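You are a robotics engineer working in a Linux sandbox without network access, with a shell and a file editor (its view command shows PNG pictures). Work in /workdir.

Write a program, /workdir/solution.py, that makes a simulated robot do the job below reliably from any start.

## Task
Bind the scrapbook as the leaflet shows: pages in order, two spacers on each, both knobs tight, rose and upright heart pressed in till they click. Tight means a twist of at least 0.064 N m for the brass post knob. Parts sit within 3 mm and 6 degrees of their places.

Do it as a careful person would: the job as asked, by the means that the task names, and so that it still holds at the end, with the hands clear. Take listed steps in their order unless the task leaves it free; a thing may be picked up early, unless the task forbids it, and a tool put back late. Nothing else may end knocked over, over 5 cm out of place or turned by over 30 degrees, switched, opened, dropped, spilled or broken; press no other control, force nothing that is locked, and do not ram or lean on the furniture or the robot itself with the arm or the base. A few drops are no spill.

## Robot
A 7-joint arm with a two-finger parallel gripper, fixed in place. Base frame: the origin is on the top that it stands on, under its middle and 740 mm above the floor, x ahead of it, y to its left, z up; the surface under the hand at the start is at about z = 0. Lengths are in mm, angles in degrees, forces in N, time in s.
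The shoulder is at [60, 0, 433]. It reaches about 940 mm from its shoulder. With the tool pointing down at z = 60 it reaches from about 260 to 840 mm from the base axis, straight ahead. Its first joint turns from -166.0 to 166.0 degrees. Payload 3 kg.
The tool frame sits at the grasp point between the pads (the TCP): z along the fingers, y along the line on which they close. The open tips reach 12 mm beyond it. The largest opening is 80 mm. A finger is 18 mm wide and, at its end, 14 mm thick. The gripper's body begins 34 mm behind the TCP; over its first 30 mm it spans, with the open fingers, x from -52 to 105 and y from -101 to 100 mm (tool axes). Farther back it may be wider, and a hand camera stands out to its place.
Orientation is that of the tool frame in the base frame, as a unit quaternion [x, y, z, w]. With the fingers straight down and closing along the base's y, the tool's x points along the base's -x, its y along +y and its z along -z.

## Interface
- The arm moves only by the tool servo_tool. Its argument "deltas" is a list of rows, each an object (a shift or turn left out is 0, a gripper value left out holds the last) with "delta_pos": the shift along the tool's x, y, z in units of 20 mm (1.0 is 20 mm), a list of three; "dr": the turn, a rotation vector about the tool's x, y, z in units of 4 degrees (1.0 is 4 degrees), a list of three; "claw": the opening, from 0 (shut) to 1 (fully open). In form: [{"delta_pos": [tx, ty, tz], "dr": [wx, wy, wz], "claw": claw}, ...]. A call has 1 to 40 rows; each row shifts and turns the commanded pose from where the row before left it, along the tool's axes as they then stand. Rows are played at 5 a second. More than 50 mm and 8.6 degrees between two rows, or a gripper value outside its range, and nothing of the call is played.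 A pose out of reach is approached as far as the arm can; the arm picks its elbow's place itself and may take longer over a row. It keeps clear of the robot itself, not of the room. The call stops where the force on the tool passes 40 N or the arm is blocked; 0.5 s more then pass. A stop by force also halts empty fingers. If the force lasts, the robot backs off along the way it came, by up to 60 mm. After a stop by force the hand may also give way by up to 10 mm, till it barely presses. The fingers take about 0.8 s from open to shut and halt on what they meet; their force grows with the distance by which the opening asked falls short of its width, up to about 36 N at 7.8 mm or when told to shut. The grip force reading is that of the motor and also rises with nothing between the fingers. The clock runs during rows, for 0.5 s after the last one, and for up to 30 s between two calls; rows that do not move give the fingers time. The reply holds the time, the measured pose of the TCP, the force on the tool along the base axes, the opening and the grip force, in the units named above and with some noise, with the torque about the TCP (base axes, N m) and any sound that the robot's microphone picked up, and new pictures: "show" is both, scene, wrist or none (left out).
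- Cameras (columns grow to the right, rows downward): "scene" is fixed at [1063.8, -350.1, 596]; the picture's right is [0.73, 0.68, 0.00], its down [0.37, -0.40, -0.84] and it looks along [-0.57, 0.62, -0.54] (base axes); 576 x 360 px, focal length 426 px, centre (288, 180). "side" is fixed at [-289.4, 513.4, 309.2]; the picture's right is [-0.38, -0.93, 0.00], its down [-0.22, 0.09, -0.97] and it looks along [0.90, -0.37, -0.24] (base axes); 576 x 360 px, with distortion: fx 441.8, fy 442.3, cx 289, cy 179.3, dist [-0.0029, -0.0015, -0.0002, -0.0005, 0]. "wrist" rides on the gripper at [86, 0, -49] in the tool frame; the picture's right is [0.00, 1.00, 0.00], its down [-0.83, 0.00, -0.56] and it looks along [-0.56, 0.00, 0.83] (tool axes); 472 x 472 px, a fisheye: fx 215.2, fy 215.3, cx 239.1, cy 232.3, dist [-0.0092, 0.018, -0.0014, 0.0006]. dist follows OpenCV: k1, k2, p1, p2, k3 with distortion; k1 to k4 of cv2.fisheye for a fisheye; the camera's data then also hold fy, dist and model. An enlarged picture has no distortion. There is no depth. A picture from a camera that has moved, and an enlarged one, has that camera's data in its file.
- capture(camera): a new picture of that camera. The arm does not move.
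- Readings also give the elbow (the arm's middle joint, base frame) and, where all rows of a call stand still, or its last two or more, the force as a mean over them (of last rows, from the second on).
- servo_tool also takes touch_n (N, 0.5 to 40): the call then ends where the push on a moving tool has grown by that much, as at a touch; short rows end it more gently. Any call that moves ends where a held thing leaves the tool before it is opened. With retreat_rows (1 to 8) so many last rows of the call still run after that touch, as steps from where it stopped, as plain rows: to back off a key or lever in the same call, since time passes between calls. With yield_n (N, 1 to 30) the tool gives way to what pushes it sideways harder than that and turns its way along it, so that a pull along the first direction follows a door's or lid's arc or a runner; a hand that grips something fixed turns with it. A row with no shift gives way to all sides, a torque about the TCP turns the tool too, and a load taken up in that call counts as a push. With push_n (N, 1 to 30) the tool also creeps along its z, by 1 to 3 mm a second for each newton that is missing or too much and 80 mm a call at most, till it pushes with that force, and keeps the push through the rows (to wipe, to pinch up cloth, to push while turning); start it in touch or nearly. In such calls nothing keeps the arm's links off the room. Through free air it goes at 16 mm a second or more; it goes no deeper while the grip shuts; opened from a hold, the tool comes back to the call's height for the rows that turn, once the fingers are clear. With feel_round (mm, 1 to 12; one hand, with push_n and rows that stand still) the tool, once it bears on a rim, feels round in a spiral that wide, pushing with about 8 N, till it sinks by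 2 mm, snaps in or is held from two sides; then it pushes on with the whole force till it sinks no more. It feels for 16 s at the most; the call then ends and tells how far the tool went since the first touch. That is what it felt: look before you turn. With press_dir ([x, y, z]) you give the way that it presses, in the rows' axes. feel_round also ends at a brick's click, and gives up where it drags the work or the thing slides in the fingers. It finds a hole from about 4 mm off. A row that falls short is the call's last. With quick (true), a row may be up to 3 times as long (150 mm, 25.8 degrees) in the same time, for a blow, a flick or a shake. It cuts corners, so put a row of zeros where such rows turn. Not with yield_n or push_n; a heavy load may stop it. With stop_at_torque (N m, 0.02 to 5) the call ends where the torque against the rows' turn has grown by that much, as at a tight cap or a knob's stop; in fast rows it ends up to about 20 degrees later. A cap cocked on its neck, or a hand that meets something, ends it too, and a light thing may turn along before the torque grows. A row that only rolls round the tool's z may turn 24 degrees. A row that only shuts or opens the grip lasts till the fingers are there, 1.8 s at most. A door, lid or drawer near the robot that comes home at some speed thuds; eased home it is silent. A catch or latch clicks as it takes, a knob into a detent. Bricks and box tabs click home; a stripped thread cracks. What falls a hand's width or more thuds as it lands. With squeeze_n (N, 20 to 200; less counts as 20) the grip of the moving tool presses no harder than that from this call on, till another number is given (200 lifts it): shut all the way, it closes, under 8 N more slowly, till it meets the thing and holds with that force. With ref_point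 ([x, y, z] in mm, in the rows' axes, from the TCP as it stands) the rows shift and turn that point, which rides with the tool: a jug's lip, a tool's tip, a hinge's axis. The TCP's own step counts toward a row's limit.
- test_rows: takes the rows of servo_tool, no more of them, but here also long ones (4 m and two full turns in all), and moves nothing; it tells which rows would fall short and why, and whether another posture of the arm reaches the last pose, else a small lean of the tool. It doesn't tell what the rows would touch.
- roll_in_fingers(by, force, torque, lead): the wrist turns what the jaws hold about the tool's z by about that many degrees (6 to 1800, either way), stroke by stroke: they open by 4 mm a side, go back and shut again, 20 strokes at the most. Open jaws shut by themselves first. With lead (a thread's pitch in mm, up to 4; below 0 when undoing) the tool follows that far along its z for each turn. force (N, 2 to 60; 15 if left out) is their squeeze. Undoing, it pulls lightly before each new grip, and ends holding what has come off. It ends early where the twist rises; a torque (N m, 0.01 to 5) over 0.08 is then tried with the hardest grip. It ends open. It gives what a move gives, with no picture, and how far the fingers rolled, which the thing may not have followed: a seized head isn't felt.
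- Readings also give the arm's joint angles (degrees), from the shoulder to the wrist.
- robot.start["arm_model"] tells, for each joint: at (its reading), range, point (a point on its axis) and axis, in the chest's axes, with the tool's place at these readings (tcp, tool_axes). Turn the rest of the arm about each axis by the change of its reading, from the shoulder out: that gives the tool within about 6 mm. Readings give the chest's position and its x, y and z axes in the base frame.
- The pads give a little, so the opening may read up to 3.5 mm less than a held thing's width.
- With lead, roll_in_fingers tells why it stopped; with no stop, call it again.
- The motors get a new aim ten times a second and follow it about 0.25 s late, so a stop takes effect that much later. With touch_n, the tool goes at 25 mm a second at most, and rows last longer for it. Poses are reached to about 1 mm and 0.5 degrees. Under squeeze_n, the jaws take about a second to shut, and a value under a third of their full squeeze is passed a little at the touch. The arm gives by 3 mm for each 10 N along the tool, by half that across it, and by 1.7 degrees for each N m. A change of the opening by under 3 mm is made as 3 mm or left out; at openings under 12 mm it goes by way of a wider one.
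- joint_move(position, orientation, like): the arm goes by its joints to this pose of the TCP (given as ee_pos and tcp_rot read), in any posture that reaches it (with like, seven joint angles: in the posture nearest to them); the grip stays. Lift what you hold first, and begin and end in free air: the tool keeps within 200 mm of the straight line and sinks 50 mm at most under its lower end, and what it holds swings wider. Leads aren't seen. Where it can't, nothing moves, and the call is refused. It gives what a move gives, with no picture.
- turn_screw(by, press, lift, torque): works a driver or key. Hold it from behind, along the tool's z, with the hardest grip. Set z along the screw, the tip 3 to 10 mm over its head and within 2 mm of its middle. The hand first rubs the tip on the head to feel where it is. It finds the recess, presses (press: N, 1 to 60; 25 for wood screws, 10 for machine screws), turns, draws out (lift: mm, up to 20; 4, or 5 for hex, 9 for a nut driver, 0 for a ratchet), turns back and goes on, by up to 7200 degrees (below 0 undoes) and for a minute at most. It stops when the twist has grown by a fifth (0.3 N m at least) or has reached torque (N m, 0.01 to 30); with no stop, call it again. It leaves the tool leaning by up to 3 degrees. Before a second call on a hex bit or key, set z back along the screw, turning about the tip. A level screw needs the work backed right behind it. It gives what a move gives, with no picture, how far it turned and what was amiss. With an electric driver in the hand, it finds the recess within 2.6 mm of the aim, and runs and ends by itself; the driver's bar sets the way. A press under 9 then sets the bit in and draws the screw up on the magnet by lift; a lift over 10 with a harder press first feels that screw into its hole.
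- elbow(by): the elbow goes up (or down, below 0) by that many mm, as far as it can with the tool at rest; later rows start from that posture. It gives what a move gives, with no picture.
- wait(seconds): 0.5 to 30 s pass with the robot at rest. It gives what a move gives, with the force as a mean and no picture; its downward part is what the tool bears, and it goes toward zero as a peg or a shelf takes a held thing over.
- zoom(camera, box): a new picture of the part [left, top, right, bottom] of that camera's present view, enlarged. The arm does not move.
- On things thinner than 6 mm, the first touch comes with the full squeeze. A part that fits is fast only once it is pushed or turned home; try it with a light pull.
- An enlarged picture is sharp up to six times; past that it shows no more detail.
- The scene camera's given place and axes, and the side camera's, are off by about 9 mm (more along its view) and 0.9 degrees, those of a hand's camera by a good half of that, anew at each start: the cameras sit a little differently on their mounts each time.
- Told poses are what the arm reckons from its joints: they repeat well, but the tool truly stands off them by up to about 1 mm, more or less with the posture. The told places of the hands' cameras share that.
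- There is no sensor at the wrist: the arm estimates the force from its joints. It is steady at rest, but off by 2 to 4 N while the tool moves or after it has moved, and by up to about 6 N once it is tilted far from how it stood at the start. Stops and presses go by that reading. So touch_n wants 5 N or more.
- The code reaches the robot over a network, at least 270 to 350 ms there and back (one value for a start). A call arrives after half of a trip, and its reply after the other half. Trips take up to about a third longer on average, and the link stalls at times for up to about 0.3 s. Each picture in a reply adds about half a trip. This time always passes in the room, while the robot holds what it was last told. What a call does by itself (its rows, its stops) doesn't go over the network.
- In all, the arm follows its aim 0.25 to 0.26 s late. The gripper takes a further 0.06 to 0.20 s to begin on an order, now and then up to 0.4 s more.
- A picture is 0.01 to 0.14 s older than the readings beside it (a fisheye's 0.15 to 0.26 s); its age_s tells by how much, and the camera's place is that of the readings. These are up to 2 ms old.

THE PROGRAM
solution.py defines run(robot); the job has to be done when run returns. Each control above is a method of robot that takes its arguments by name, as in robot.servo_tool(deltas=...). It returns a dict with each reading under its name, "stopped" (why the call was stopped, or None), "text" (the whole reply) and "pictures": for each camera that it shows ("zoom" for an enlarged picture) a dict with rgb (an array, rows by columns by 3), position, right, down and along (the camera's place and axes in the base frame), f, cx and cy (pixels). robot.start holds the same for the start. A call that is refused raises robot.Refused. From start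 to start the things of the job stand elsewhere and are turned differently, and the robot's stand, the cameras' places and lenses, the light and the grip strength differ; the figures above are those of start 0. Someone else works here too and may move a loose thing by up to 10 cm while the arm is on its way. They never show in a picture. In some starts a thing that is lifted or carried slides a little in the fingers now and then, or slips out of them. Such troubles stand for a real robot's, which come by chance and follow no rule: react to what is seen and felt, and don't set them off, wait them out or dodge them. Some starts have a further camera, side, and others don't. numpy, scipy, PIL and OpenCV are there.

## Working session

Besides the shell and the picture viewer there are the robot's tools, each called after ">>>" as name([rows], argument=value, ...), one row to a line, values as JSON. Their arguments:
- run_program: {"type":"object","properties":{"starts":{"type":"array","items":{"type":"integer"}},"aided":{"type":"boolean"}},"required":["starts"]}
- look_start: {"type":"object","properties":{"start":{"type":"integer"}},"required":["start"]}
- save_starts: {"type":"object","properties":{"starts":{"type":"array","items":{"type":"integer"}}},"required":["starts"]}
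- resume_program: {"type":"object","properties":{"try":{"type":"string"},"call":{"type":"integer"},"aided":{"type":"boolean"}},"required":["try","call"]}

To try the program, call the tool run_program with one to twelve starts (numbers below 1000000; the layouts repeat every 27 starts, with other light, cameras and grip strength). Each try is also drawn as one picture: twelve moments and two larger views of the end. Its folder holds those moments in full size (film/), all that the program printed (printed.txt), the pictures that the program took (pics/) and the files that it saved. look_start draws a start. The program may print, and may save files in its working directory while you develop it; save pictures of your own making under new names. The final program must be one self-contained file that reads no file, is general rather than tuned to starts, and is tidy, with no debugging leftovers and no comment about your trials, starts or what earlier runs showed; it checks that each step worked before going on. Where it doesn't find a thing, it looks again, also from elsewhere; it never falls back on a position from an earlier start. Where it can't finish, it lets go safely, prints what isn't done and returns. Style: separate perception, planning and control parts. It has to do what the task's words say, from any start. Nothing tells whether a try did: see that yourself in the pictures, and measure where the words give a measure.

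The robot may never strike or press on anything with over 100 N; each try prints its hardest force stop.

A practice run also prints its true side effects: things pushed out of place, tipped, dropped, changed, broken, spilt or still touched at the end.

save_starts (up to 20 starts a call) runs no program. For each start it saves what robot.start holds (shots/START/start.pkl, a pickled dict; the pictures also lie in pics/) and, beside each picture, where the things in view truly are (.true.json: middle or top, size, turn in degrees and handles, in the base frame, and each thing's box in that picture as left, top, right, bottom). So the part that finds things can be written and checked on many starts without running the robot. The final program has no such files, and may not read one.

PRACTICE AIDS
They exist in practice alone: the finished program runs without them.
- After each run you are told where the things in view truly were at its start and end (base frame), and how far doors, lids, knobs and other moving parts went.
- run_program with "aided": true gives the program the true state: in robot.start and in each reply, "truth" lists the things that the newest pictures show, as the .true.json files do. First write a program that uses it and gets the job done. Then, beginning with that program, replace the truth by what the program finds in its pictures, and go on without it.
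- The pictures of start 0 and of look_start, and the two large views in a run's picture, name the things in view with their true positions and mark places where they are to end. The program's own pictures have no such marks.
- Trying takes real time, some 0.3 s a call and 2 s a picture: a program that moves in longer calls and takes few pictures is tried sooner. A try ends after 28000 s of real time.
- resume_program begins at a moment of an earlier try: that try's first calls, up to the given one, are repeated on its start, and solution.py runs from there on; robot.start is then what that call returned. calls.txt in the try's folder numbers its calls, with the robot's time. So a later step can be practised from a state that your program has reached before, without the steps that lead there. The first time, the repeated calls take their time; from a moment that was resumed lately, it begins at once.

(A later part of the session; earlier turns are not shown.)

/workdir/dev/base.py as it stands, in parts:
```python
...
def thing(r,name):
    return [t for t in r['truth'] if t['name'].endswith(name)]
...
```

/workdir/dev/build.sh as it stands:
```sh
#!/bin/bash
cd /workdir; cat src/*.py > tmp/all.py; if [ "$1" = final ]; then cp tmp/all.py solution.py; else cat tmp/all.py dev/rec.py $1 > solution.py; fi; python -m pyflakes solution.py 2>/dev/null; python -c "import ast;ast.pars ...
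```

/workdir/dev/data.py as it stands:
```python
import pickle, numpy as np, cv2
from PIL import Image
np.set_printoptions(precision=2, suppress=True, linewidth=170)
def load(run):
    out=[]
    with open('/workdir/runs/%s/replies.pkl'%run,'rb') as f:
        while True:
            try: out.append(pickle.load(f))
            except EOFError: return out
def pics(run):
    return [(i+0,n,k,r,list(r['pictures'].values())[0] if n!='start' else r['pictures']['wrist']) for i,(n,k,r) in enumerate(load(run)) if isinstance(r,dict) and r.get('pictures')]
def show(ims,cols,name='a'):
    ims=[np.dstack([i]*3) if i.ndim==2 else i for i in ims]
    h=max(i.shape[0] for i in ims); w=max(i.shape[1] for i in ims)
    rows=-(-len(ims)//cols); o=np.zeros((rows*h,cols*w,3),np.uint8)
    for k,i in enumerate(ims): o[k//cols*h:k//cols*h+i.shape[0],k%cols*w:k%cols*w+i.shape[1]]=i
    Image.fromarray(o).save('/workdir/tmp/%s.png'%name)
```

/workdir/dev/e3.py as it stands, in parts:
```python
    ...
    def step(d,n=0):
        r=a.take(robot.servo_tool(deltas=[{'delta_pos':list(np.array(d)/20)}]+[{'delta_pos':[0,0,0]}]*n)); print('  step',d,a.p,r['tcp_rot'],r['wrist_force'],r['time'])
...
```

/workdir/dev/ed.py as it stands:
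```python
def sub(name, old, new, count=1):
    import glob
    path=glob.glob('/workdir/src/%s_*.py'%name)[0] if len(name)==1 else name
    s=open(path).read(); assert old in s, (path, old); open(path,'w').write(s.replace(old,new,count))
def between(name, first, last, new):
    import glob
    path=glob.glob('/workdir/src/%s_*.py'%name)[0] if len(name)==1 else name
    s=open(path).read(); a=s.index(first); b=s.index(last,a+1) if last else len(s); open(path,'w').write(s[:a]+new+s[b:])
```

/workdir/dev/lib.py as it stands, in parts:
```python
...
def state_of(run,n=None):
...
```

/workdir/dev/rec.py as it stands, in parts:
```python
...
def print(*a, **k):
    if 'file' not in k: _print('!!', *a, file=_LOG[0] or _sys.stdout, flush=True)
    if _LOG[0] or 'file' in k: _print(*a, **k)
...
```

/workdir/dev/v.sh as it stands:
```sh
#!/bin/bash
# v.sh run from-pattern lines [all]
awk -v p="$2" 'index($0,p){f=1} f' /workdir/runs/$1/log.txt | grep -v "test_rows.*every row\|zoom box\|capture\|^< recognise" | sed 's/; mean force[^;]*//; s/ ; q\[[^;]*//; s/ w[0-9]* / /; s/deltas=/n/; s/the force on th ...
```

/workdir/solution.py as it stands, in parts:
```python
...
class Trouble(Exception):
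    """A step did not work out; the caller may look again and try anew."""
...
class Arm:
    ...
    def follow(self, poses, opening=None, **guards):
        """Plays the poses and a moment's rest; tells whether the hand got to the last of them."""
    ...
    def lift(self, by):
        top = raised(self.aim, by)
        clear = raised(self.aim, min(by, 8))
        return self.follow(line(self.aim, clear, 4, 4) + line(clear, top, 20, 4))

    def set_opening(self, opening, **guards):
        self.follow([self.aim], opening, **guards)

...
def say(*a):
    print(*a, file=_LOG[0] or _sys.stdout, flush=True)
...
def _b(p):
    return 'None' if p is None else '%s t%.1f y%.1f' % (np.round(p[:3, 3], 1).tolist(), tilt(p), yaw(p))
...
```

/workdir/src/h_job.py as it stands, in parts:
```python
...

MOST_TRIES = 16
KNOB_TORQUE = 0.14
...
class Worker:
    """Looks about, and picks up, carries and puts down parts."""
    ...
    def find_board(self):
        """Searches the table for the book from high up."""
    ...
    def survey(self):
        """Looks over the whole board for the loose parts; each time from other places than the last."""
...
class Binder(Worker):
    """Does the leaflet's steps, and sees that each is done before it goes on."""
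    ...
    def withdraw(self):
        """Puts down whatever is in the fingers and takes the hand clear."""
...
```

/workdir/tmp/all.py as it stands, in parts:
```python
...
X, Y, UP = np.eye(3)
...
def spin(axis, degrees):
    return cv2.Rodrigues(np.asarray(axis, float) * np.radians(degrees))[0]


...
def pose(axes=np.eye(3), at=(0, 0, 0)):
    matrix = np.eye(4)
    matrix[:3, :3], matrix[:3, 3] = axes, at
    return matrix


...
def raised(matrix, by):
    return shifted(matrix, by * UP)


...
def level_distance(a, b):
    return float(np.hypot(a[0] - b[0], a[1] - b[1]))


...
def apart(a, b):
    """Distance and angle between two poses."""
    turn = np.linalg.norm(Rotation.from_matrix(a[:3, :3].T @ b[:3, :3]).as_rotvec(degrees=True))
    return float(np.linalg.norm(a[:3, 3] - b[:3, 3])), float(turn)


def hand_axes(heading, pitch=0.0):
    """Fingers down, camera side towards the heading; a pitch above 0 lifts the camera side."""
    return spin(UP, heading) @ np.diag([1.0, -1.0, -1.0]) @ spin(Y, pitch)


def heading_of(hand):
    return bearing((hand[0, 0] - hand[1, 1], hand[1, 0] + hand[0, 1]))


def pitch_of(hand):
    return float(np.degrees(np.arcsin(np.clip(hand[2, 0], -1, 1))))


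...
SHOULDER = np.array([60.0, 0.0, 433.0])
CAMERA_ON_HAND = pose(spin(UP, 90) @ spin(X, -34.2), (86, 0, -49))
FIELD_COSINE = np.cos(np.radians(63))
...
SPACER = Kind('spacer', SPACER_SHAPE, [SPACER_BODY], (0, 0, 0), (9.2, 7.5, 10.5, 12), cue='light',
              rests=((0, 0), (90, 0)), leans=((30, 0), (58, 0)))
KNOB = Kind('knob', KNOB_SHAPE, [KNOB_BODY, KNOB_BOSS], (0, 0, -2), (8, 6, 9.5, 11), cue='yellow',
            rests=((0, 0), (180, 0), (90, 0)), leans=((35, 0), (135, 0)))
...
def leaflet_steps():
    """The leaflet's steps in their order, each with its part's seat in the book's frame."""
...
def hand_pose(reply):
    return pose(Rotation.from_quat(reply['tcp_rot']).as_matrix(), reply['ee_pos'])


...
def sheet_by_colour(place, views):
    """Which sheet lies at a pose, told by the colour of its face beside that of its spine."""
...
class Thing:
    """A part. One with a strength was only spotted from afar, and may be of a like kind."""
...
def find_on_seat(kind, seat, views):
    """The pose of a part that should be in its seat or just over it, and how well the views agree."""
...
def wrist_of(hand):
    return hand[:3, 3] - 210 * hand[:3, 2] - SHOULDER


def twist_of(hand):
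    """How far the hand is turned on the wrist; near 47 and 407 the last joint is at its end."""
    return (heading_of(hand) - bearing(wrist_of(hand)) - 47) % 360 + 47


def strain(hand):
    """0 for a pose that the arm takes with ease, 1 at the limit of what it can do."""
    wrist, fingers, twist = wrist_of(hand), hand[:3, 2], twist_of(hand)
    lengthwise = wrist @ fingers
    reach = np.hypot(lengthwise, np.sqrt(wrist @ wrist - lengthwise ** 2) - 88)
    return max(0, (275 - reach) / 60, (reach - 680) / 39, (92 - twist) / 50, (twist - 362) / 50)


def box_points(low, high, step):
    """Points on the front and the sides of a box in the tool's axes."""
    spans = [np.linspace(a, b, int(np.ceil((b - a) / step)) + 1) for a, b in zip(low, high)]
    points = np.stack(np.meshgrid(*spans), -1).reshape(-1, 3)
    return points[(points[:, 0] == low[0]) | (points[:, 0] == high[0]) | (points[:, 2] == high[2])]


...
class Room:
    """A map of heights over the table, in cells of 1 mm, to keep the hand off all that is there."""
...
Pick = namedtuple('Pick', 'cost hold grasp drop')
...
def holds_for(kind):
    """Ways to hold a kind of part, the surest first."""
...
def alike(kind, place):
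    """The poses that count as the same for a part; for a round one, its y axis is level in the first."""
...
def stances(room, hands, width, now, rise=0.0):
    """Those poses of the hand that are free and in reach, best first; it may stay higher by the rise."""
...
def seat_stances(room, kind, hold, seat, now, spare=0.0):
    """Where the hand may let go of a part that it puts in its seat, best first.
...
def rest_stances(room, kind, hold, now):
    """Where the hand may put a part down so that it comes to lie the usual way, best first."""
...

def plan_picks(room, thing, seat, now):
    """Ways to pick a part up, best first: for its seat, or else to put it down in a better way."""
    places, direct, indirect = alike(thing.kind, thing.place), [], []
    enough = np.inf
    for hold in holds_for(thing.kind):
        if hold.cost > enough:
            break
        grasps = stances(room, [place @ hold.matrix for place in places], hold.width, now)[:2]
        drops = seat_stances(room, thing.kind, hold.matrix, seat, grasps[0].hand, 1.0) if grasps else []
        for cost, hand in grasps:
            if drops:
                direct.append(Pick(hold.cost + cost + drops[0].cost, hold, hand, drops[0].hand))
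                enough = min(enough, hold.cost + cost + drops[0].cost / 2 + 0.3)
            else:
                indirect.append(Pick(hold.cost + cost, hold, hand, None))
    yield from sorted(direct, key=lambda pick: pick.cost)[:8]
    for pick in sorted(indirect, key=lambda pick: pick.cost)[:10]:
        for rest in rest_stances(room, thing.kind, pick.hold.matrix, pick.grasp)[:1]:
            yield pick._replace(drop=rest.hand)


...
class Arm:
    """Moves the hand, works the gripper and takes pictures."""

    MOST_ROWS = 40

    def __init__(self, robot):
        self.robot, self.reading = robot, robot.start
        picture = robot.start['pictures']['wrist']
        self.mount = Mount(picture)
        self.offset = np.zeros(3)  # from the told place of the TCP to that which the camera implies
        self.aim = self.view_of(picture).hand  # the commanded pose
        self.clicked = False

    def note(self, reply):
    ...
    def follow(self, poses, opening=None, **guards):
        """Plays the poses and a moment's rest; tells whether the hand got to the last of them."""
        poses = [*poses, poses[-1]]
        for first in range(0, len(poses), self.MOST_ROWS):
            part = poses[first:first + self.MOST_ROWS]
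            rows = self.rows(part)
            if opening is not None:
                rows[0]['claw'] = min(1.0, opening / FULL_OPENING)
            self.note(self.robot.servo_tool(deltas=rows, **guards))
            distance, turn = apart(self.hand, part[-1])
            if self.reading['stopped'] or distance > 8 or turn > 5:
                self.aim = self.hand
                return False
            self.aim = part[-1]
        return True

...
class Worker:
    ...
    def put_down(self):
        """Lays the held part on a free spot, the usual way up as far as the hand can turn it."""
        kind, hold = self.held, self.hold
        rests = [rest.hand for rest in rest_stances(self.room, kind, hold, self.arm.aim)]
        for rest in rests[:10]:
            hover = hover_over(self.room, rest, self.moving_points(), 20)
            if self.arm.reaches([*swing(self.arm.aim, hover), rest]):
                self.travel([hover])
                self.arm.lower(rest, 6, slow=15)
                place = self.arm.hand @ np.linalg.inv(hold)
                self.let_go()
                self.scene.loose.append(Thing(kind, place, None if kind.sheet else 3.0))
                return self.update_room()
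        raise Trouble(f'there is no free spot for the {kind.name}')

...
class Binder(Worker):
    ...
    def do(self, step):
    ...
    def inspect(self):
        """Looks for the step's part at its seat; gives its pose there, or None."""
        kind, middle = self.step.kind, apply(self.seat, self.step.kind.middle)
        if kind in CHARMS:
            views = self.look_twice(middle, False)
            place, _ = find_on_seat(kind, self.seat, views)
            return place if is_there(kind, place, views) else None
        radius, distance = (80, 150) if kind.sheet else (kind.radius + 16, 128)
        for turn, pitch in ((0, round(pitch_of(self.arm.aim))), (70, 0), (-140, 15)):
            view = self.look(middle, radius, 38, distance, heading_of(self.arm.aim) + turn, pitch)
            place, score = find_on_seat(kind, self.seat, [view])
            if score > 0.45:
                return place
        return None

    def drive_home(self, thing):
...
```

```bash
cd /workdir && cat > dev/p9.py <<'E'
from ed import *
between('f','def strain(hand):','def box_points(','''def strain(hand):
    """0 for a pose that the arm takes with ease, 1 at the limit of what it can do."""
    wrist, fingers, twist = wrist_of(hand), hand[:3, 2], twist_of(hand)
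    lengthwise = wrist @ fingers
    crosswise = np.sqrt(wrist @ wrist - lengthwise ** 2) - WRIST_OFFSET
    reach = np.hypot(lengthwise, crosswise)
    forearm = np.arccos(min(1, (reach ** 2 + FOREARM ** 2 - UPPER_ARM ** 2) / (2 * FOREARM * reach)))
    bent_back = np.degrees(forearm - np.arctan2(crosswise, lengthwise))
    return max(0, (275 - reach) / 60, (reach - 680) / 39, (92 - twist) / 50, (twist - 362) / 50,
               (bent_back - 6) / 15)


''')
sub('b',"CAMERA_ON_HAND =","UPPER_ARM, FOREARM, WRIST_OFFSET = 326.6, 392.8, 88.0\nCAMERA_ON_HAND =")
between('f','def plan_picks(',None,'''def varied(options, poses_of):
    """Leaves out each option whose poses are much like those of an earlier one."""
    given = []
    for option in options:
        poses = poses_of(option)
        if not any(all(np.less(apart(a, b), (25, 10)).all() for a, b in zip(poses, old)) for old in given):
            given.append(poses)
            yield option


def picks_by_cost(room, thing, seat, now):
    """Ways to pick a part up, best first: for its seat, or else to put it down in a better way."""
    places, direct, indirect = alike(thing.kind, thing.place), [], []
    for hold in holds_for(thing.kind):
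        direct.sort(key=lambda pick: pick.cost)
        while direct and direct[0].cost < hold.cost + 0.6:
            yield direct.pop(0)
        grasps = stances(room, [place @ hold.matrix for place in places], hold.width, now)[:3]
        drops = seat_stances(room, thing.kind, hold.matrix, seat, grasps[0].hand, 1.0) if grasps else []
        for cost, hand in grasps:
            direct += [Pick(hold.cost + cost + drop.cost, hold, hand, drop.hand) for drop in drops[:2]]
            indirect += [] if drops else [Pick(hold.cost + cost, hold, hand, None)]
    yield from sorted(direct, key=lambda pick: pick.cost)
    for pick in varied(sorted(indirect, key=lambda pick: pick.cost), lambda pick: [pick.grasp]):
        rests = varied(rest_stances(room, thing.kind, pick.hold.matrix, pick.grasp), lambda rest: rest[1:])
        yield from (pick._replace(drop=rest.hand) for rest in itertools.islice(rests, 3))


def plan_picks(room, thing, seat, now):
    """The best ways to pick a part up that really differ."""
    picks = varied(picks_by_cost(room, thing, seat, now), lambda pick: [pick.grasp, pick.drop])
    return itertools.islice(picks, 40)
''')
sub('g','''            if self.reading['stopped'] or distance > 8 or turn > 5:
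                self.aim = self.hand
                return False
            self.aim = part[-1]
''','''            self.aim = self.hand if self.reading['stopped'] or distance > 2.5 or turn > 2 else part[-1]
            if self.reading['stopped'] or distance > 12 or turn > 5:
                return False
''')
sub('g','''        self.aim = self.hand

    def roll(''','''        self.aim = raised(self.hand, -force * self.GIVE)

    def roll(''')
sub('g','    MOST_ROWS = 40\n','    MOST_ROWS = 40\n    GIVE = 0.35  # mm for each N of push\n')
sub('h','''            place, score = find_on_seat(kind, self.seat, [view])
            if score > 0.45:
                return place
''','''            place, score = find_on_seat(kind, self.seat, [view])
            if score > (0.45 if kind is SPACER else 0.56):
                if not kind.sheet or sheet_by_colour(place, [view]) is kind:
                    return place
''')
sub('h','''        rests = [rest.hand for rest in rest_stances(self.room, kind, hold, self.arm.aim)]
        for rest in rests[:10]:
''','''        rests = varied(rest_stances(self.room, kind, hold, self.arm.aim), lambda rest: rest[1:])
        for _, rest in itertools.islice(rests, 20):
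''')
E
python dev/p9.py; cat > dev/s9.py <<'E'
from lib import *
import time
def h(p): return '%s h%.0f p%.0f tw%.0f s%.2f'%(p[:3,3].round(),heading_of(p),pitch_of(p),twist_of(p),strain(p))
S,d=state_of('018_start9',539)
steps=leaflet_steps()
th=Thing(KNOB,pose(spin(spin(UP,0)@Y,24.8),(822.8,225.2,10.9)))
S.loose=[t for t in S.loose if level_distance(t.middle,th.middle)>30]
R=Room(S); t0=time.time()
for p in itertools.islice(plan_picks(R,th,S.book@steps[13].seat,d['aim']),14): print('%.1f'%p.cost,h(p.grasp),'|',h(p.drop),'%.1f'%(time.time()-t0))
print(h(pose(hand_axes(-30,39),(525,-74,19))))
# agreement of the strain model with test_rows
import collections
for run in ('018_start2','018_start3','018_start9'):
    L=load(run); C=collections.Counter()
    for i,(n,k,r) in enumerate(L):
        if isinstance(r,dict) and 'joint angles' in r:
            s=strain(hand_pose(r)); C[round(s,1)]+=1
    print(sorted(C.items()))
E
python dev/s9.py
```

```text
4.1 [823. 225.  19.] h-0 p30 tw341 s0.00 | [528. -74.  17.] h-150 p47 tw210 s0.00 0.9
4.1 [823. 225.  19.] h-0 p30 tw341 s0.00 | [528. -75.  17.] h-180 p47 tw187 s0.00 0.9
4.1 [823. 225.  19.] h-0 p30 tw341 s0.00 | [571.  12.  17.] h-180 p47 tw179 s0.00 0.9
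5.3 [820. 225.  17.] h-0 p12 tw343 s0.58 | [524. -71.  15.] h-60 p29 tw298 s0.00 1.0
5.3 [820. 225.  17.] h-0 p12 tw343 s0.58 | [528. -71.  15.] h-120 p37 tw236 s0.00 1.0
5.3 [820. 225.  17.] h-0 p12 tw343 s0.58 | [530. -72.  15.] h-150 p37 tw211 s0.00 1.0
5.6 [825. 225.  19.] h12 p22 tw357 s0.13 | [527. -74.  16.] h-150 p46 tw210 s0.00 1.2
5.6 [825. 225.  19.] h12 p22 tw357 s0.13 | [528. -75.  16.] h-180 p46 tw187 s0.00 1.2
5.6 [825. 225.  19.] h12 p22 tw357 s0.13 | [571.  12.  16.] h-180 p46 tw179 s0.00 1.2
5.8 [819. 225.  17.] h180 p-21 tw162 s0.11 | [525. -72.  16.] h120 p-22 tw121 s0.00 1.4
5.8 [819. 225.  17.] h180 p-21 tw162 s0.11 | [568.   9.  16.] h-120 p-22 tw247 s0.00 1.4
5.8 [819. 225.  17.] h180 p-21 tw162 s0.11 | [525. -77.  16.] h-120 p-22 tw259 s0.00 1.4
5.9 [823. 226.  19.] h-12 p31 tw326 s0.15 | [528. -74.  17.] h-150 p47 tw210 s0.00 1.5
5.9 [823. 226.  19.] h-12 p31 tw326 s0.15 | [528. -75.  17.] h-180 p47 tw187 s0.00 1.5
[525. -74.  19.] h-30 p39 tw331 s1.89
[(0, 381), (np.float64(0.1), 11), (np.float64(0.3), 1), (np.float64(0.4), 6), (np.float64(0.5), 3), (np.float64(0.6), 3), (np.float64(0.7), 4), (np.float64(0.8), 3), (np.float64(0.9), 2)]
[(0, 374), (np.float64(0.1), 16), (np.float64(0.2), 2), (np.float64(0.5), 14), (np.float64(0.6), 2), (np.float64(0.7), 15), (np.float64(0.8), 3), (np.float64(0.9), 2), (np.float64(1.0), 6)]
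[(0, 439), (np.float64(0.1), 13), (np.float64(0.2), 4), (0.3, 3), (np.float64(0.5), 3), (np.float64(0.6), 7), (np.float64(0.7), 10), (np.float64(0.8), 2), (np.float64(0.9), 5), (np.float64(1.9), 2), (np.float64(2.0), 2)]
```

```bash
cd /workdir && cat > dev/x4.py <<'E'
# staged drops: each part is let fall once on its way to the book
import random
def stage(w, rng, shares=(0.45, 0.7, 0.85, 1.0, 1.0)):
    done = set()
    go = Worker.run_along
    def run_along(self, poses, opening=None):
        if self.held is not None and self.step.name not in done and len(poses) > 3:
            done.add(self.step.name)
            n = max(2, int(len(poses) * rng.choice(shares)))
            self.arm.follow(poses[:n]); say('STAGED DROP', self.held.name, _b(np.linalg.inv(self.scene.book) @ self.arm.hand @ np.linalg.inv(self.hold)))
            self.arm.set_opening(min(80, self.arm.width + 8)); self.arm.follow([self.arm.aim] * 3); self.arm.lift(15); self.arm.set_opening(0)
            raise Trouble('staged drop')
        return go(self, poses, opening)
    Worker.run_along = run_along
def _run(robot):
    w, steps = Binder(robot), leaflet_steps()
    stage(w, random.Random(int(robot.start['ee_pos'][0] * 10)))
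    try:
        w.find_board(); w.survey()
        for st in steps[:5]: w.do(st)
    except Trouble as t: print('Stopped', t)
    w.withdraw()
E
sed -i 's/^MOST_TRIES = 16/MOST_TRIES = 16/' src/h_job.py; cat >> dev/x4.py <<'E'
MOST_TRIES = 7
E
dev/build.sh dev/x4.py && python -c "
import runpy; runpy.run_path('solution.py')"
```

```text
2099 solution.py
```

>>> run_program(starts=[4,5,7,8])

```text
start 4: the program ran to its end; ended at 1462 s after 465 calls; force stops 0; side effects: none; picture: runs/019_start4/film.png
truly, at the start (base frame, mm): pink album page middle [314.0, 311.0, 16.0], turned 0.0 degrees; pearl spacer middle [419.0, 73.0, 4.0], turned 103.0 degrees; pearl spacer middle [545.0, 63.0, 4.0], turned -49.0 degrees; green album page middle [868.0, 141.0, 16.0], turned -2.0 degrees; pearl spacer middle [413.0, 232.0, 15.0], turned -67.0 degrees; pearl spacer middle [661.0, 224.0, 15.0], turned 129.0 degrees; yellow album page middle [314.0, 183.0, 16.0], turned 0.0 degrees; pearl spacer middle [449.0, 340.0, 15.0], turned 26.0 degrees; pearl spacer middle [447.0, 203.0, 15.0], turned 22.0 degrees; blue album page middle [831.0, 320.0, 16.0], turned -83.0 degrees; pearl spacer middle [281.0, 408.0, 4.0], turned 111.0 degrees; pearl spacer middle [329.0, 398.0, 4.0], turned -44.0 degrees; front cover middle [570.0, 321.0, 17.0], turned 0.0 degrees; brass post knob middle [698.0, 155.0, 19.0], turned 0.0 degrees; brass post knob middle [698.0, 210.0, 19.0], turned 0.0 degrees; red paper rose middle [699.0, 275.0, 28.0], turned 0.0 degrees
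truly, at the end (base frame, mm): pink album page middle [577.0, 195.0, 28.0], turned 0.0 degrees; pearl spacer middle [419.0, 73.0, 4.0], turned 103.0 degrees; pearl spacer middle [545.0, 63.0, 4.0], turned -49.0 degrees; green album page middle [868.0, 141.0, 16.0], turned -2.0 degrees; pearl spacer middle [413.0, 232.0, 15.0], turned -67.0 degrees; pearl spacer middle [661.0, 224.0, 15.0], turned 129.0 degrees; yellow album page middle [314.0, 183.0, 16.0], turned 0.0 degrees; pearl spacer middle [449.0, 340.0, 15.0], turned 26.0 degrees; pearl spacer middle [447.0, 203.0, 15.0], turned 22.0 degrees; blue album page middle [831.0, 320.0, 16.0], turned -83.0 degrees; pearl spacer middle [371.0, 366.0, 15.0], turned 97.0 degrees; pearl spacer middle [329.0, 398.0, 4.0], turned -44.0 degrees; front cover middle [570.0, 321.0, 17.0], turned 0.0 degrees; brass post knob middle [698.0, 155.0, 19.0], turned 0.0 degrees; brass post knob middle [698.0, 210.0, 19.0], turned 0.0 degrees; red paper rose middle [699.0, 275.0, 28.0], turned 0.0 degrees
pink page: staged drop
upper spacer on the pink page: a spacer is not where it was
upper spacer on the pink page: staged drop
upper spacer on the pink page: a spacer is not where it was
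upper spacer on the pink page: a spacer is not where it was
upper spacer on the pink page: a spacer is not where it was
upper spacer on the pink page: a spacer is not where it was
upper spacer on the pink page: a spacer is not where it was
Stopped too many tries

start 5: the program ran to its end; ended at 1753 s after 539 calls; force stops 0; side effects: none; picture: runs/019_start5/film.png
truly, at the start (base frame, mm): pink album page middle [803.0, -388.0, 16.0], turned -162.0 degrees; pearl spacer middle [566.0, -111.0, 4.0], turned -50.0 degrees; pearl spacer middle [407.0, -136.0, 4.0], turned -32.0 degrees; green album page middle [215.0, -163.0, 16.0], turned -43.0 degrees; pearl spacer middle [594.0, -406.0, 15.0], turned -70.0 degrees; pearl spacer middle [666.0, -416.0, 15.0], turned 156.0 degrees; yellow album page middle [794.0, -233.0, 16.0], turned -75.0 degrees; pearl spacer middle [617.0, -238.0, 15.0], turned 175.0 degrees; pearl spacer middle [604.0, -277.0, 15.0], turned -24.0 degrees; blue album page middle [154.0, -437.0, 15.0], turned -48.0 degrees; pearl spacer middle [700.0, -300.0, 15.0], turned 98.0 degrees; pearl spacer middle [697.0, -361.0, 15.0], turned -19.0 degrees; front cover middle [480.0, -371.0, 17.0], turned -180.0 degrees; brass post knob middle [374.0, -198.0, 19.0], turned -149.0 degrees; brass post knob middle [367.0, -272.0, 19.0], turned 76.0 degrees; red paper rose middle [351.0, -325.0, 28.0], turned 180.0 degrees
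truly, at the end (base frame, mm): pink album page middle [474.0, -246.0, 28.0], turned 180.0 degrees; pearl spacer middle [566.0, -111.0, 4.0], turned -50.0 degrees; pearl spacer middle [407.0, -136.0, 4.0], turned -32.0 degrees; green album page middle [215.0, -163.0, 16.0], turned -43.0 degrees; pearl spacer middle [594.0, -406.0, 15.0], turned -70.0 degrees; pearl spacer middle [561.0, -292.0, 18.0], turned 92.0 degrees; yellow album page middle [794.0, -233.0, 16.0], turned -75.0 degrees; pearl spacer middle [617.0, -238.0, 15.0], turned 175.0 degrees; pearl spacer middle [604.0, -277.0, 15.0], turned -24.0 degrees; blue album page middle [154.0, -437.0, 15.0], turned -48.0 degrees; pearl spacer middle [700.0, -300.0, 15.0], turned 98.0 degrees; pearl spacer middle [697.0, -361.0, 15.0], turned -19.0 degrees; front cover middle [480.0, -371.0, 17.0], turned 180.0 degrees; brass post knob middle [374.0, -198.0, 19.0], turned -149.0 degrees; brass post knob middle [367.0, -272.0, 19.0], turned 76.0 degrees; red paper rose middle [351.0, -325.0, 28.0], turned 180.0 degrees
pink page: staged drop
upper spacer on the pink page: staged drop
upper spacer on the pink page: a spacer is not where it was
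upper spacer on the pink page: a spacer is not where it was
upper spacer on the pink page: a spacer is not where it was
upper spacer on the pink page: a spacer is not where it was
upper spacer on the pink page: a spacer is not where it was
upper spacer on the pink page: a spacer is not where it was
Stopped too many tries

start 7: the program ran to its end; ended at 501 s after 316 calls; force stops 0; side effects: none; picture: runs/019_start7/film.png
truly, at the start (base frame, mm): pink album page middle [166.0, 356.0, 16.0], turned -172.0 degrees; pearl spacer middle [358.0, 213.0, 15.0], turned -121.0 degrees; pearl spacer middle [261.0, 149.0, 7.0], turned 168.0 degrees; green album page middle [792.0, 203.0, 16.0], turned -35.0 degrees; pearl spacer middle [382.0, 410.0, 15.0], turned 101.0 degrees; pearl spacer middle [377.0, 249.0, 15.0], turned 50.0 degrees; yellow album page middle [214.0, 233.0, 16.0], turned 0.0 degrees; pearl spacer middle [285.0, 332.0, 15.0], turned -143.0 degrees; pearl spacer middle [333.0, 416.0, 15.0], turned -70.0 degrees; blue album page middle [777.0, 359.0, 16.0], turned 24.0 degrees; pearl spacer middle [564.0, 276.0, 15.0], turned 42.0 degrees; pearl spacer middle [329.0, 286.0, 15.0], turned -18.0 degrees; front cover middle [470.0, 371.0, 17.0], turned 0.0 degrees; brass post knob middle [597.0, 140.0, 11.0], turned -1.0 degrees; brass post knob middle [598.0, 260.0, 19.0], turned 0.0 degrees; red paper rose middle [599.0, 325.0, 28.0], turned 0.0 degrees
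truly, at the end (base frame, mm): pink album page middle [564.0, 26.0, 5.0], turned 0.0 degrees; pearl spacer middle [358.0, 213.0, 15.0], turned -121.0 degrees; pearl spacer middle [261.0, 149.0, 7.0], turned 168.0 degrees; green album page middle [792.0, 203.0, 16.0], turned -35.0 degrees; pearl spacer middle [382.0, 410.0, 15.0], turned 101.0 degrees; pearl spacer middle [377.0, 249.0, 15.0], turned 50.0 degrees; yellow album page middle [214.0, 233.0, 16.0], turned 0.0 degrees; pearl spacer middle [285.0, 332.0, 15.0], turned -143.0 degrees; pearl spacer middle [333.0, 416.0, 15.0], turned -70.0 degrees; blue album page middle [777.0, 359.0, 16.0], turned 24.0 degrees; pearl spacer middle [564.0, 276.0, 15.0], turned 42.0 degrees; pearl spacer middle [329.0, 286.0, 15.0], turned -18.0 degrees; front cover middle [470.0, 371.0, 17.0], turned 0.0 degrees; brass post knob middle [597.0, 140.0, 11.0], turned -1.0 degrees; brass post knob middle [598.0, 260.0, 19.0], turned 0.0 degrees; red paper rose middle [599.0, 325.0, 28.0], turned 0.0 degrees
pink page: staged drop
pink page: the pink page was not lifted
Stopped too many tries

start 8: the program ran to its end; ended at 1253 s after 508 calls; force stops 0; side effects: none; picture: runs/019_start8/film.png
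truly, at the start (base frame, mm): pink album page middle [838.0, 255.0, 16.0], turned -72.0 degrees; pearl spacer middle [541.0, 436.0, 4.0], turned -141.0 degrees; pearl spacer middle [379.0, 192.0, 4.0], turned -70.0 degrees; green album page middle [258.0, -45.0, 16.0], turned 93.0 degrees; pearl spacer middle [630.0, 241.0, 15.0], turned 63.0 degrees; pearl spacer middle [605.0, 223.0, 15.0], turned -135.0 degrees; yellow album page middle [685.0, 356.0, 16.0], turned -135.0 degrees; pearl spacer middle [622.0, 178.0, 15.0], turned -49.0 degrees; pearl spacer middle [709.0, 197.0, 15.0], turned -167.0 degrees; blue album page middle [366.0, -183.0, 14.0], turned -49.0 degrees; pearl spacer middle [730.0, 124.0, 15.0], turned -123.0 degrees; pearl spacer middle [741.0, 213.0, 15.0], turned 15.0 degrees; front cover middle [602.0, 77.0, 17.0], turned -135.0 degrees; brass post knob middle [394.0, 104.0, 19.0], turned -135.0 degrees; brass post knob middle [441.0, 95.0, 19.0], turned -16.0 degrees; red paper rose middle [479.0, 18.0, 28.0], turned -135.0 degrees
truly, at the end (base frame, mm): pink album page middle [508.0, 162.0, 28.0], turned -135.0 degrees; pearl spacer middle [541.0, 436.0, 4.0], turned -141.0 degrees; pearl spacer middle [379.0, 192.0, 4.0], turned -70.0 degrees; green album page middle [509.0, 162.0, 39.0], turned -135.0 degrees; pearl spacer middle [605.0, 223.0, 15.0], turned -135.0 degrees; yellow album page middle [685.0, 356.0, 16.0], turned -135.0 degrees; pearl spacer middle [622.0, 178.0, 15.0], turned -49.0 degrees; pearl spacer middle [566.0, 180.0, 40.0], turned -149.0 degrees; blue album page middle [366.0, -183.0, 14.0], turned -49.0 degrees; pearl spacer middle [741.0, 213.0, 15.0], turned 15.0 degrees; front cover middle [602.0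, 77.0, 17.0], turned -135.0 degrees; brass post knob middle [394.0, 104.0, 19.0], turned -135.0 degrees; brass post knob middle [441.0, 95.0, 19.0], turned -16.0 degrees; red paper rose middle [479.0, 18.0, 28.0], turned -135.0 degrees; heart charm middle [505.0, -23.0, 18.0], turned -63.0 degrees; back cover middle [513.0, 166.0, 45.0], turned -135.0 degrees
pink page: staged drop
upper spacer on the pink page: a spacer is not where it was
upper spacer on the pink page: staged drop
lower spacer on the pink page: a spacer is not where it was
lower spacer on the pink page: staged drop
green page: staged drop
upper spacer on the green page: staged drop
```

```bash
cd /workdir; W=190 dev/v.sh 019_start4 "======== pink" 75 | grep -v "> survey\|> recover\|test_rows"
```

```text
> do ======== pink page (call 27)
< is_there True pink page [260.1, 310.5, 10.8] t0.1 y0.1 [0.85, 0.88] 
< choose_pick cost 0.1 [-60.0, -0.0, 15.6] [0.0, -0.0] grasp [320.1, 310.6, 26.3] h0 p-0 tw310 drop [582.0, 195.1, 38.6] h0 p0 tw340 
< measure_hold [-59.12, 0.4, 14.49] [-0.0, -0.3] 0.80 (expected [-60.0, -0.02, 15.18] [-0.0, 0.1]) turn 0.3 
STAGED DROP pink page [-28.0, 22.1, 76.2] t0.2 y-0.0
!! pink page: staged drop
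< take_stock leaflet [67.5, 211.4, -10.7] t0.2 y-0.4 green page [874, 142, 17] t1; yellow page [320, 183, 18] t1; blue page [831, 314, 18] t0; front cover [582, 321, 19] t0; rose [699, 275, 
< is_there True pink page [510.5, 226.8, 86.9] t35.9 y-3.3 [0.71, 0.69] 
< find_fallen_sheet [510.5, 226.8, 86.9] t35.9 y-3.3 (7.1s)
< find_on_seat [-1.0, -2.7, 0.4] t0.2 y-0.1 0.32 
< find_on_seat [0.7, 0.2, -0.5] t2.1 y0.7 0.29 
< find_on_seat [2.8, -2.7, 0.8] t2.6 y0.1 0.42 
< is_there True pink page [510.8, 226.6, 86.1] t35.8 y-2.9 [0.78, 0.84] 
< choose_pick cost 0.0 [-60.0, -0.0, 15.6] [0.0, -0.0] grasp [569.2, 227.1, 65.4] h1 p-34 tw338 drop [582.0, 195.1, 38.6] h0 p0 tw340 
< measure_hold [-58.6, 0.26, 14.64] [0.7, 0.0] 0.76 (expected [-59.9, 0.18, 15.31] [0.3, 0.1]) turn 0.4 
< measure_hold [-59.78, 0.22, 15.65] [-0.0, 0.5] 0.78 (expected [-58.6, 0.26, 14.64] [0.7, 0.0]) turn 0.9 
> thread [581.8, 195.5, 38.6] h0 p-0 tw339
< measure_hold [-59.47, 0.47, 14.67] [0.7, 0.2] 0.79 (expected [-59.78, 0.22, 15.65] [-0.0, 0.5]) turn 0.9 
< thread True depth 53.3 left 1.4 
< find_on_seat [0.7, 0.3, -0.3] t0.2 y-0.1 0.84 
> do ======== upper spacer on the pink page (call 119)
!! upper spacer on the pink page: a spacer is not where it was
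< take_stock leaflet [67.6, 211.2, -10.9] t0.2 y-0.5 green page [874, 142, 17] t1; yellow page [321, 183, 19] t0; blue page [831, 314, 18] t0; front cover [582, 321, 19] t0; knob [698, 154, 
< is_there True spacer [280.8, 407.6, 4.3] t0.0 y-5.4 [0.52, 0.75] 
< choose_pick cost 2.7 [0.0, -0.0, 9.2] [0.0, -0.0] grasp [280.8, 407.6, 13.5] h-95 p-0 tw203 drop [521.9, 222.9, 45.9] h-135 p0 tw199 (1.2s)
< measure_hold [-0.11, 0.27, 9.72] [-0.1, -0.3] 0.85 (expected [-0.1, -0.0, 9.72] [0.5, 0.0]) turn 0.7 
STAGED DROP spacer [-150.6, 171.1, 80.1] t0.3 y-18.6
!! upper spacer on the pink page: staged drop
< take_stock leaflet [67.5, 211.4, -10.5] t0.3 y-0.3 green page [874, 142, 17] t0; yellow page [321, 182, 18] t1; blue page [831, 314, 18] t0; front cover [582, 321, 19] t0; knob [697, 155, 
< spot_by_parallax [[542.0, 199.0, 25.0], [629.0, 190.0, 25.0], [618.0, 202.0, 25.0], [543.0, 178.0, 25.0]] 
< is_there True spacer [544.6, 203.0, 32.4] t73.7 y-140.9 [0.59, 0.44] 
< is_there True spacer [625.8, 189.3, 45.8] t69.9 y-35.4 [0.61, 0.42] 
< spot_by_parallax [[582.0, 163.0, 33.0], [603.0, 167.0, 33.0], [591.0, 191.0, 33.0]] 
< is_there True spacer [598.5, 166.8, 43.3] t73.4 y22.0 [0.5, 0.44] 
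< is_there True spacer [593.3, 192.1, 46.5] t74.2 y-46.9 [0.54, 0.42] 
< spot_by_parallax [[833.0, 187.0, 13.0], [813.0, 173.0, 13.0], [839.0, 170.0, 13.0], [813.0, 116.0, 13.0]] 
< is_there True spacer [841.5, 168.0, 25.7] t49.2 y10.4 [0.53, 0.44] 
< spot_by_parallax [[851.0, 127.0, 21.0], [869.0, 140.0, 21.0], [895.0, 128.0, 21.0], [864.0, 174.0, 21.0]] 
< is_there True spacer [843.3, 119.5, 27.6] t49.9 y-12.9 [0.42, 0.63] 
< is_there True spacer [874.1, 143.3, 17.2] t0.0 y-111.3 [0.69, 0.5] 
< is_there True spacer [891.2, 130.2, 27.0] t40.8 y-96.9 [0.46, 0.49] 
< spot_by_parallax [[367.0, 227.0, 13.0], [283.0, 139.0, 14.0], [286.0, 164.0, 14.0], [259.0, 211.0, 14.0]] 
< is_there True spacer [356.2, 215.3, 29.1] t51.8 y3.0 [0.6, 0.36] 
< is_there True spacer [285.9, 162.4, 25.9] t71.0 y114.5 [0.63, 0.3] 
< spot_by_parallax [[341.0, 151.0, 22.0], [298.0, 151.0, 22.0], [333.0, 215.0, 22.0], [327.0, 181.0, 22.0]] 
< is_there True spacer [305.0, 153.0, 29.7] t89.9 y-91.3 [0.67, 0.31] 
< is_there True spacer [332.5, 216.5, 21.1] t113.8 y86.3 [0.47, 0.52] 
< is_there True spacer [320.2, 184.6, 17.7] t0.0 y-90.9 [0.69, 0.49] 
< spot_by_parallax [[851.0, 379.0, 13.0], [797.0, 374.0, 13.0], [796.0, 263.0, 13.0], [842.0, 286.0, 13.0]] 
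< is_there True spacer [798.9, 267.5, 21.6] t77.8 y-156.3 [0.56, 0.41] 
< is_there True spacer [834.5, 285.8, 23.8] t74.0 y123.9 [0.48, 0.54] 
< spot_by_parallax [[797.0, 332.0, 21.0], [860.0, 340.0, 21.0], [803.0, 289.0, 21.0], [830.0, 320.0, 21.0]] 
< is_there True spacer [799.4, 328.9, 27.5] t51.8 y88.9 [0.63, 0.45] 
< is_there True spacer [852.8, 343.3, 26.7] t16.8 y-55.8 [0.47, 0.51] 
< is_there True spacer [803.7, 288.1, 29.2] t90.0 y92.8 [0.65, 0.35] 
< is_there True spacer [832.5, 314.6, 17.5] t0.1 y-75.0 [0.54, 0.45] 
< spot_by_parallax [[522.0, 349.0, 15.0], [511.0, 277.0, 15.0], [521.0, 292.0, 15.0], [551.0, 355.0, 15.0]] 
< spot_by_parallax [[582.0, 310.0, 23.0], [582.0, 344.0, 23.0], [603.0, 353.0, 23.0], [603.0, 289.0, 23.0]] 
< find_on_seat [-0.0, 0.0, -0.4] t0.1 y-1.0 0.21 
< find_on_seat [0.0, 0.0, 0.1] t0.5 y0.2 0.22 
< find_on_seat [-0.0, -0.1, 1.1] t0.3 y1.0 0.24 
!! upper spacer on the pink page: a spacer is not where it was
< take_stock leaflet [67.6, 211.2, -10.9] t0.2 y-0.4 green page [875, 142, 17] t1; yellow page [321, 183, 18] t1; blue page [831, 314, 18] t0; front cover [582, 321, 20] t0; knob [698, 155, 
< spot_by_parallax [[543.0, 202.0, 25.0], [629.0, 188.0, 25.0], [618.0, 204.0, 25.0], [543.0, 179.0, 25.0]] 
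< is_there True spacer [544.9, 202.4, 33.4] t72.7 y-168.5 [0.58, 0.41] 
< is_there True spacer [625.6, 189.6, 45.1] t114.0 y18.8 [0.58, 0.44] 
< spot_by_parallax [[580.0, 163.0, 33.0], [592.0, 192.0, 33.0]] 
```

```bash
cd /workdir && W=190 dev/v.sh 019_start7 "======== pink" 75 | grep -v "> survey\|> recover\|test_rows"
```

```text
> do ======== pink page (call 27)
< is_there True pink page [219.5, 362.6, 11.0] t0.1 y-172.4 [0.83, 0.85] 
< choose_pick cost 0.7 [60.0, -0.0, 15.6] [-0.0, 0.0] grasp [160.1, 354.6, 26.6] h8 p0 tw293 drop [482.1, 244.2, 38.5] h180 p0 tw150 
< measure_hold [60.14, 0.4, 15.22] [-0.1, -0.3] 0.75 (expected [59.32, 0.08, 15.64] [0.0, -0.2]) turn 0.1 
STAGED DROP pink page [-0.1, -1.0, 73.9] t0.3 y-0.0
!! pink page: staged drop
< take_stock leaflet [48.3, 216.5, -10.7] t0.2 y0.0 green page [797, 199, 17] t0; yellow page [220, 232, 18] t0; blue page [783, 361, 17] t0; front cover [482, 370, 19] t0; rose [599, 323, 2
< is_there True pink page [421.3, 244.9, 67.8] t24.3 y1.2 [0.72, 0.7] 
< find_fallen_sheet [421.3, 244.9, 67.8] t24.3 y1.2 (7.1s)
< find_on_seat [2.8, -0.6, 0.7] t1.0 y0.1 0.27 
< find_on_seat [-0.3, -2.0, -4.1] t3.2 y1.8 0.24 
< find_on_seat [2.7, -0.2, 1.9] t2.9 y-0.2 0.27 
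< is_there True pink page [421.4, 244.1, 68.5] t24.4 y1.3 [0.77, 0.78] 
< choose_pick cost 0.0 [-60.0, -0.0, 15.6] [0.0, -0.0] grasp [482.5, 244.7, 58.1] h1 p-24 tw336 drop [482.1, 244.2, 38.5] h-0 p0 tw330 
< measure_hold [-59.79, 0.25, 15.7] [-0.3, 0.3] 0.86 (expected [-60.12, 0.01, 15.97] [-0.2, 0.1]) turn 0.2 
< measure_hold [-59.69, 0.32, 15.81] [-0.3, 0.1] 0.81 (expected [-59.79, 0.25, 15.7] [-0.3, 0.3]) turn 0.2 
> thread [481.8, 244.5, 38.4] h-0 p-0 tw330
< measure_hold [-59.1, 0.36, 0.06] [16.8, 0.0] 0.84 (expected [-59.69, 0.32, 15.81] [-0.3, 0.1]) turn 17.1 (1.1s)
< thread False depth 27.8 left 45.6 (1.2s)
> put_down 
< is_there True pink page [508.6, 27.1, 0.0] t0.2 y-0.3 [0.78, 0.86] 
< choose_pick cost 0.1 [-60.0, -0.0, 15.6] [0.0, -0.0] grasp [568.6, 26.7, 15.7] h-0 p0 tw357 drop [482.1, 244.2, 38.5] h-0 p0 tw330 
< measure_hold [-60.34, 0.58, 16.04] [-0.2, -0.2] 0.84 (expected [-59.89, -0.05, 15.9] [-0.2, -0.2]) turn 0.3 
< measure_hold [-60.31, 0.67, 16.05] [-0.2, -0.2] 0.81 (expected [-60.34, 0.58, 16.04] [-0.2, -0.2]) turn 0.1 
> thread [482.4, 244.4, 38.7] h-0 p-0 tw330
< measure_hold [-59.83, 0.55, 0.15] [16.5, 0.0] 0.85 (expected [-60.31, 0.67, 16.05] [-0.2, -0.2]) turn 16.7 (1.4s)
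< thread False depth 26.8 left 46.0 (1.4s)
> put_down 
  #158 go n9 touch_n=6 t256.9 ; [566.8, 24.4, 17.1] ; F[-0.8, 0.6, -0.8] ; w65.1; stopped in row 9: TOUCH
< is_there True pink page [510.0, 23.8, -0.2] t0.1 y-0.3 [0.8, 0.88] 
< choose_pick cost 0.1 [-60.0, -0.0, 15.6] [0.0, -0.0] grasp [570.0, 23.5, 15.3] h-0 p-0 tw357 drop [482.1, 244.2, 38.5] h-0 p0 tw330 
  #176 go n5 t280.4 ; [569.4, 23.7, 62.3] ; F[-2.0, -0.3, -2.0] ; w32.5; stopped in row 5: the held thing left the tool; the commanded pose is now the measured one
!! pink page: the pink page was not lifted
< take_stock leaflet [48.5, 215.9, -10.9] t0.2 y-0.0 pink page [571, 22, 7] t1; green page [797, 198, 17] t1; yellow page [221, 232, 18] t0; blue page [783, 360, 17] t0; front cover [482, 37
< find_on_seat [1.2, 1.0, -3.3] t0.7 y0.1 0.41 
< find_on_seat [-1.3, 0.6, -0.1] t1.6 y0.7 0.45 
< find_on_seat [1.1, 1.0, -2.3] t0.8 y0.3 0.43 
< is_there True pink page [510.5, 22.6, -0.2] t0.3 y0.1 [0.85, 0.83] 
< choose_pick cost 0.1 [60.0, -0.0, 15.6] [-0.0, 0.0] grasp [570.6, 22.7, 15.1] h-180 p0 tw178 drop [482.1, 244.2, 38.5] h180 p0 tw150 
< measure_hold [59.59, 0.24, 15.3] [0.0, 0.3] 0.82 (expected [59.62, -0.31, 15.7] [0.1, 0.3]) turn 0.2 
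< measure_hold [59.64, 0.3, 15.19] [-0.0, 0.3] 0.82 (expected [59.59, 0.24, 15.3] [0.0, 0.3]) turn 0.1 
> thread [481.7, 243.8, 38.0] h-180 p-0 tw150
< measure_hold [58.34, 0.19, -1.59] [-18.2, 0.2] 0.72 (expected [59.64, 0.3, 15.19] [-0.0, 0.3]) turn 18.2 (1.7s)
< thread False depth 30.0 left 44.8 (1.7s)
< measure_hold [58.37, 0.16, -1.64] [-18.3, 0.1] 0.75 (expected [58.34, 0.19, -1.59] [-18.2, 0.2]) turn 0.1 
> thread [478.0, 243.8, 39.6] h180 p-18 tw145
< measure_hold [53.98, 0.23, -15.07] [-33.8, 0.1] 0.92 (expected [58.37, 0.16, -1.64] [-18.3, 0.1]) turn 15.6 (1.6s)
< thread False depth 24.7 left 47.4 (1.7s)
> put_down 
< is_there True pink page [431.2, 67.7, -0.0] t0.3 y179.6 [0.81, 0.86] 
< choose_pick cost 1.3 [-60.0, -0.0, 15.6] [0.0, -0.0] grasp [371.2, 68.2, 15.6] h180 p-0 tw167 drop [482.1, 244.2, 38.5] h-0 p0 tw330 
< measure_hold [-59.85, 0.26, 24.52] [-3.8, 0.2] 0.84 (expected [-59.7, 0.03, 15.71] [-0.2, 0.1]) turn 3.6 (1.5s)
< measure_hold [-59.97, 0.29, 24.63] [-3.8, 0.1] 0.84 (expected [-59.85, 0.26, 24.52] [-3.8, 0.2]) turn 0.1 
> thread [483.5, 244.5, 43.4] h-0 p-4 tw331
< measure_hold [-61.36, 0.36, 9.76] [9.1, 0.1] 0.88 (expected [-59.97, 0.29, 24.63] [-3.8, 0.1]) turn 13.0 (1.2s)
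< thread False depth 19.6 left 46.4 (1.3s)
> put_down 
< is_there True pink page [464.7, 45.7, -0.3] t0.2 y-0.0 [0.79, 0.87] 
< choose_pick cost 0.1 [-60.0, -0.0, 15.6] [0.0, -0.0] grasp [524.7, 45.7, 15.2] h-0 p-0 tw354 drop [482.1, 244.2, 38.5] h-0 p0 tw330 
< measure_hold [-59.82, 0.36, 15.25] [-0.0, 0.0] 0.85 (expected [-59.72, -0.03, 15.55] [0.1, 0.0]) turn 0.1 
< measure_hold [-59.78, 0.35, 15.27] [-0.0, 0.0] 0.83 (expected [-59.82, 0.36, 15.25] [-0.0, 0.0]) turn 0.0 
> thread [481.8, 244.5, 38.1] h-0 p-0 tw330
  #301 go n3 touch_n=8 t474.6 ; [481.2, 245.2, 97.2] ; F[-1.1, -0.8, 0.7] ; w65.3; stopped in row 3: TOUCH
< measure_hold [-58.95, 0.43, -0.17] [17.1, 0.1] 0.86 (expected [-59.78, 0.35, 15.27] [-0.0, 0.0]) turn 17.1 (1.7s)
< thread False depth 28.4 left 45.6 (1.7s)
> put_down 
!! Stopped too many tries
END
```

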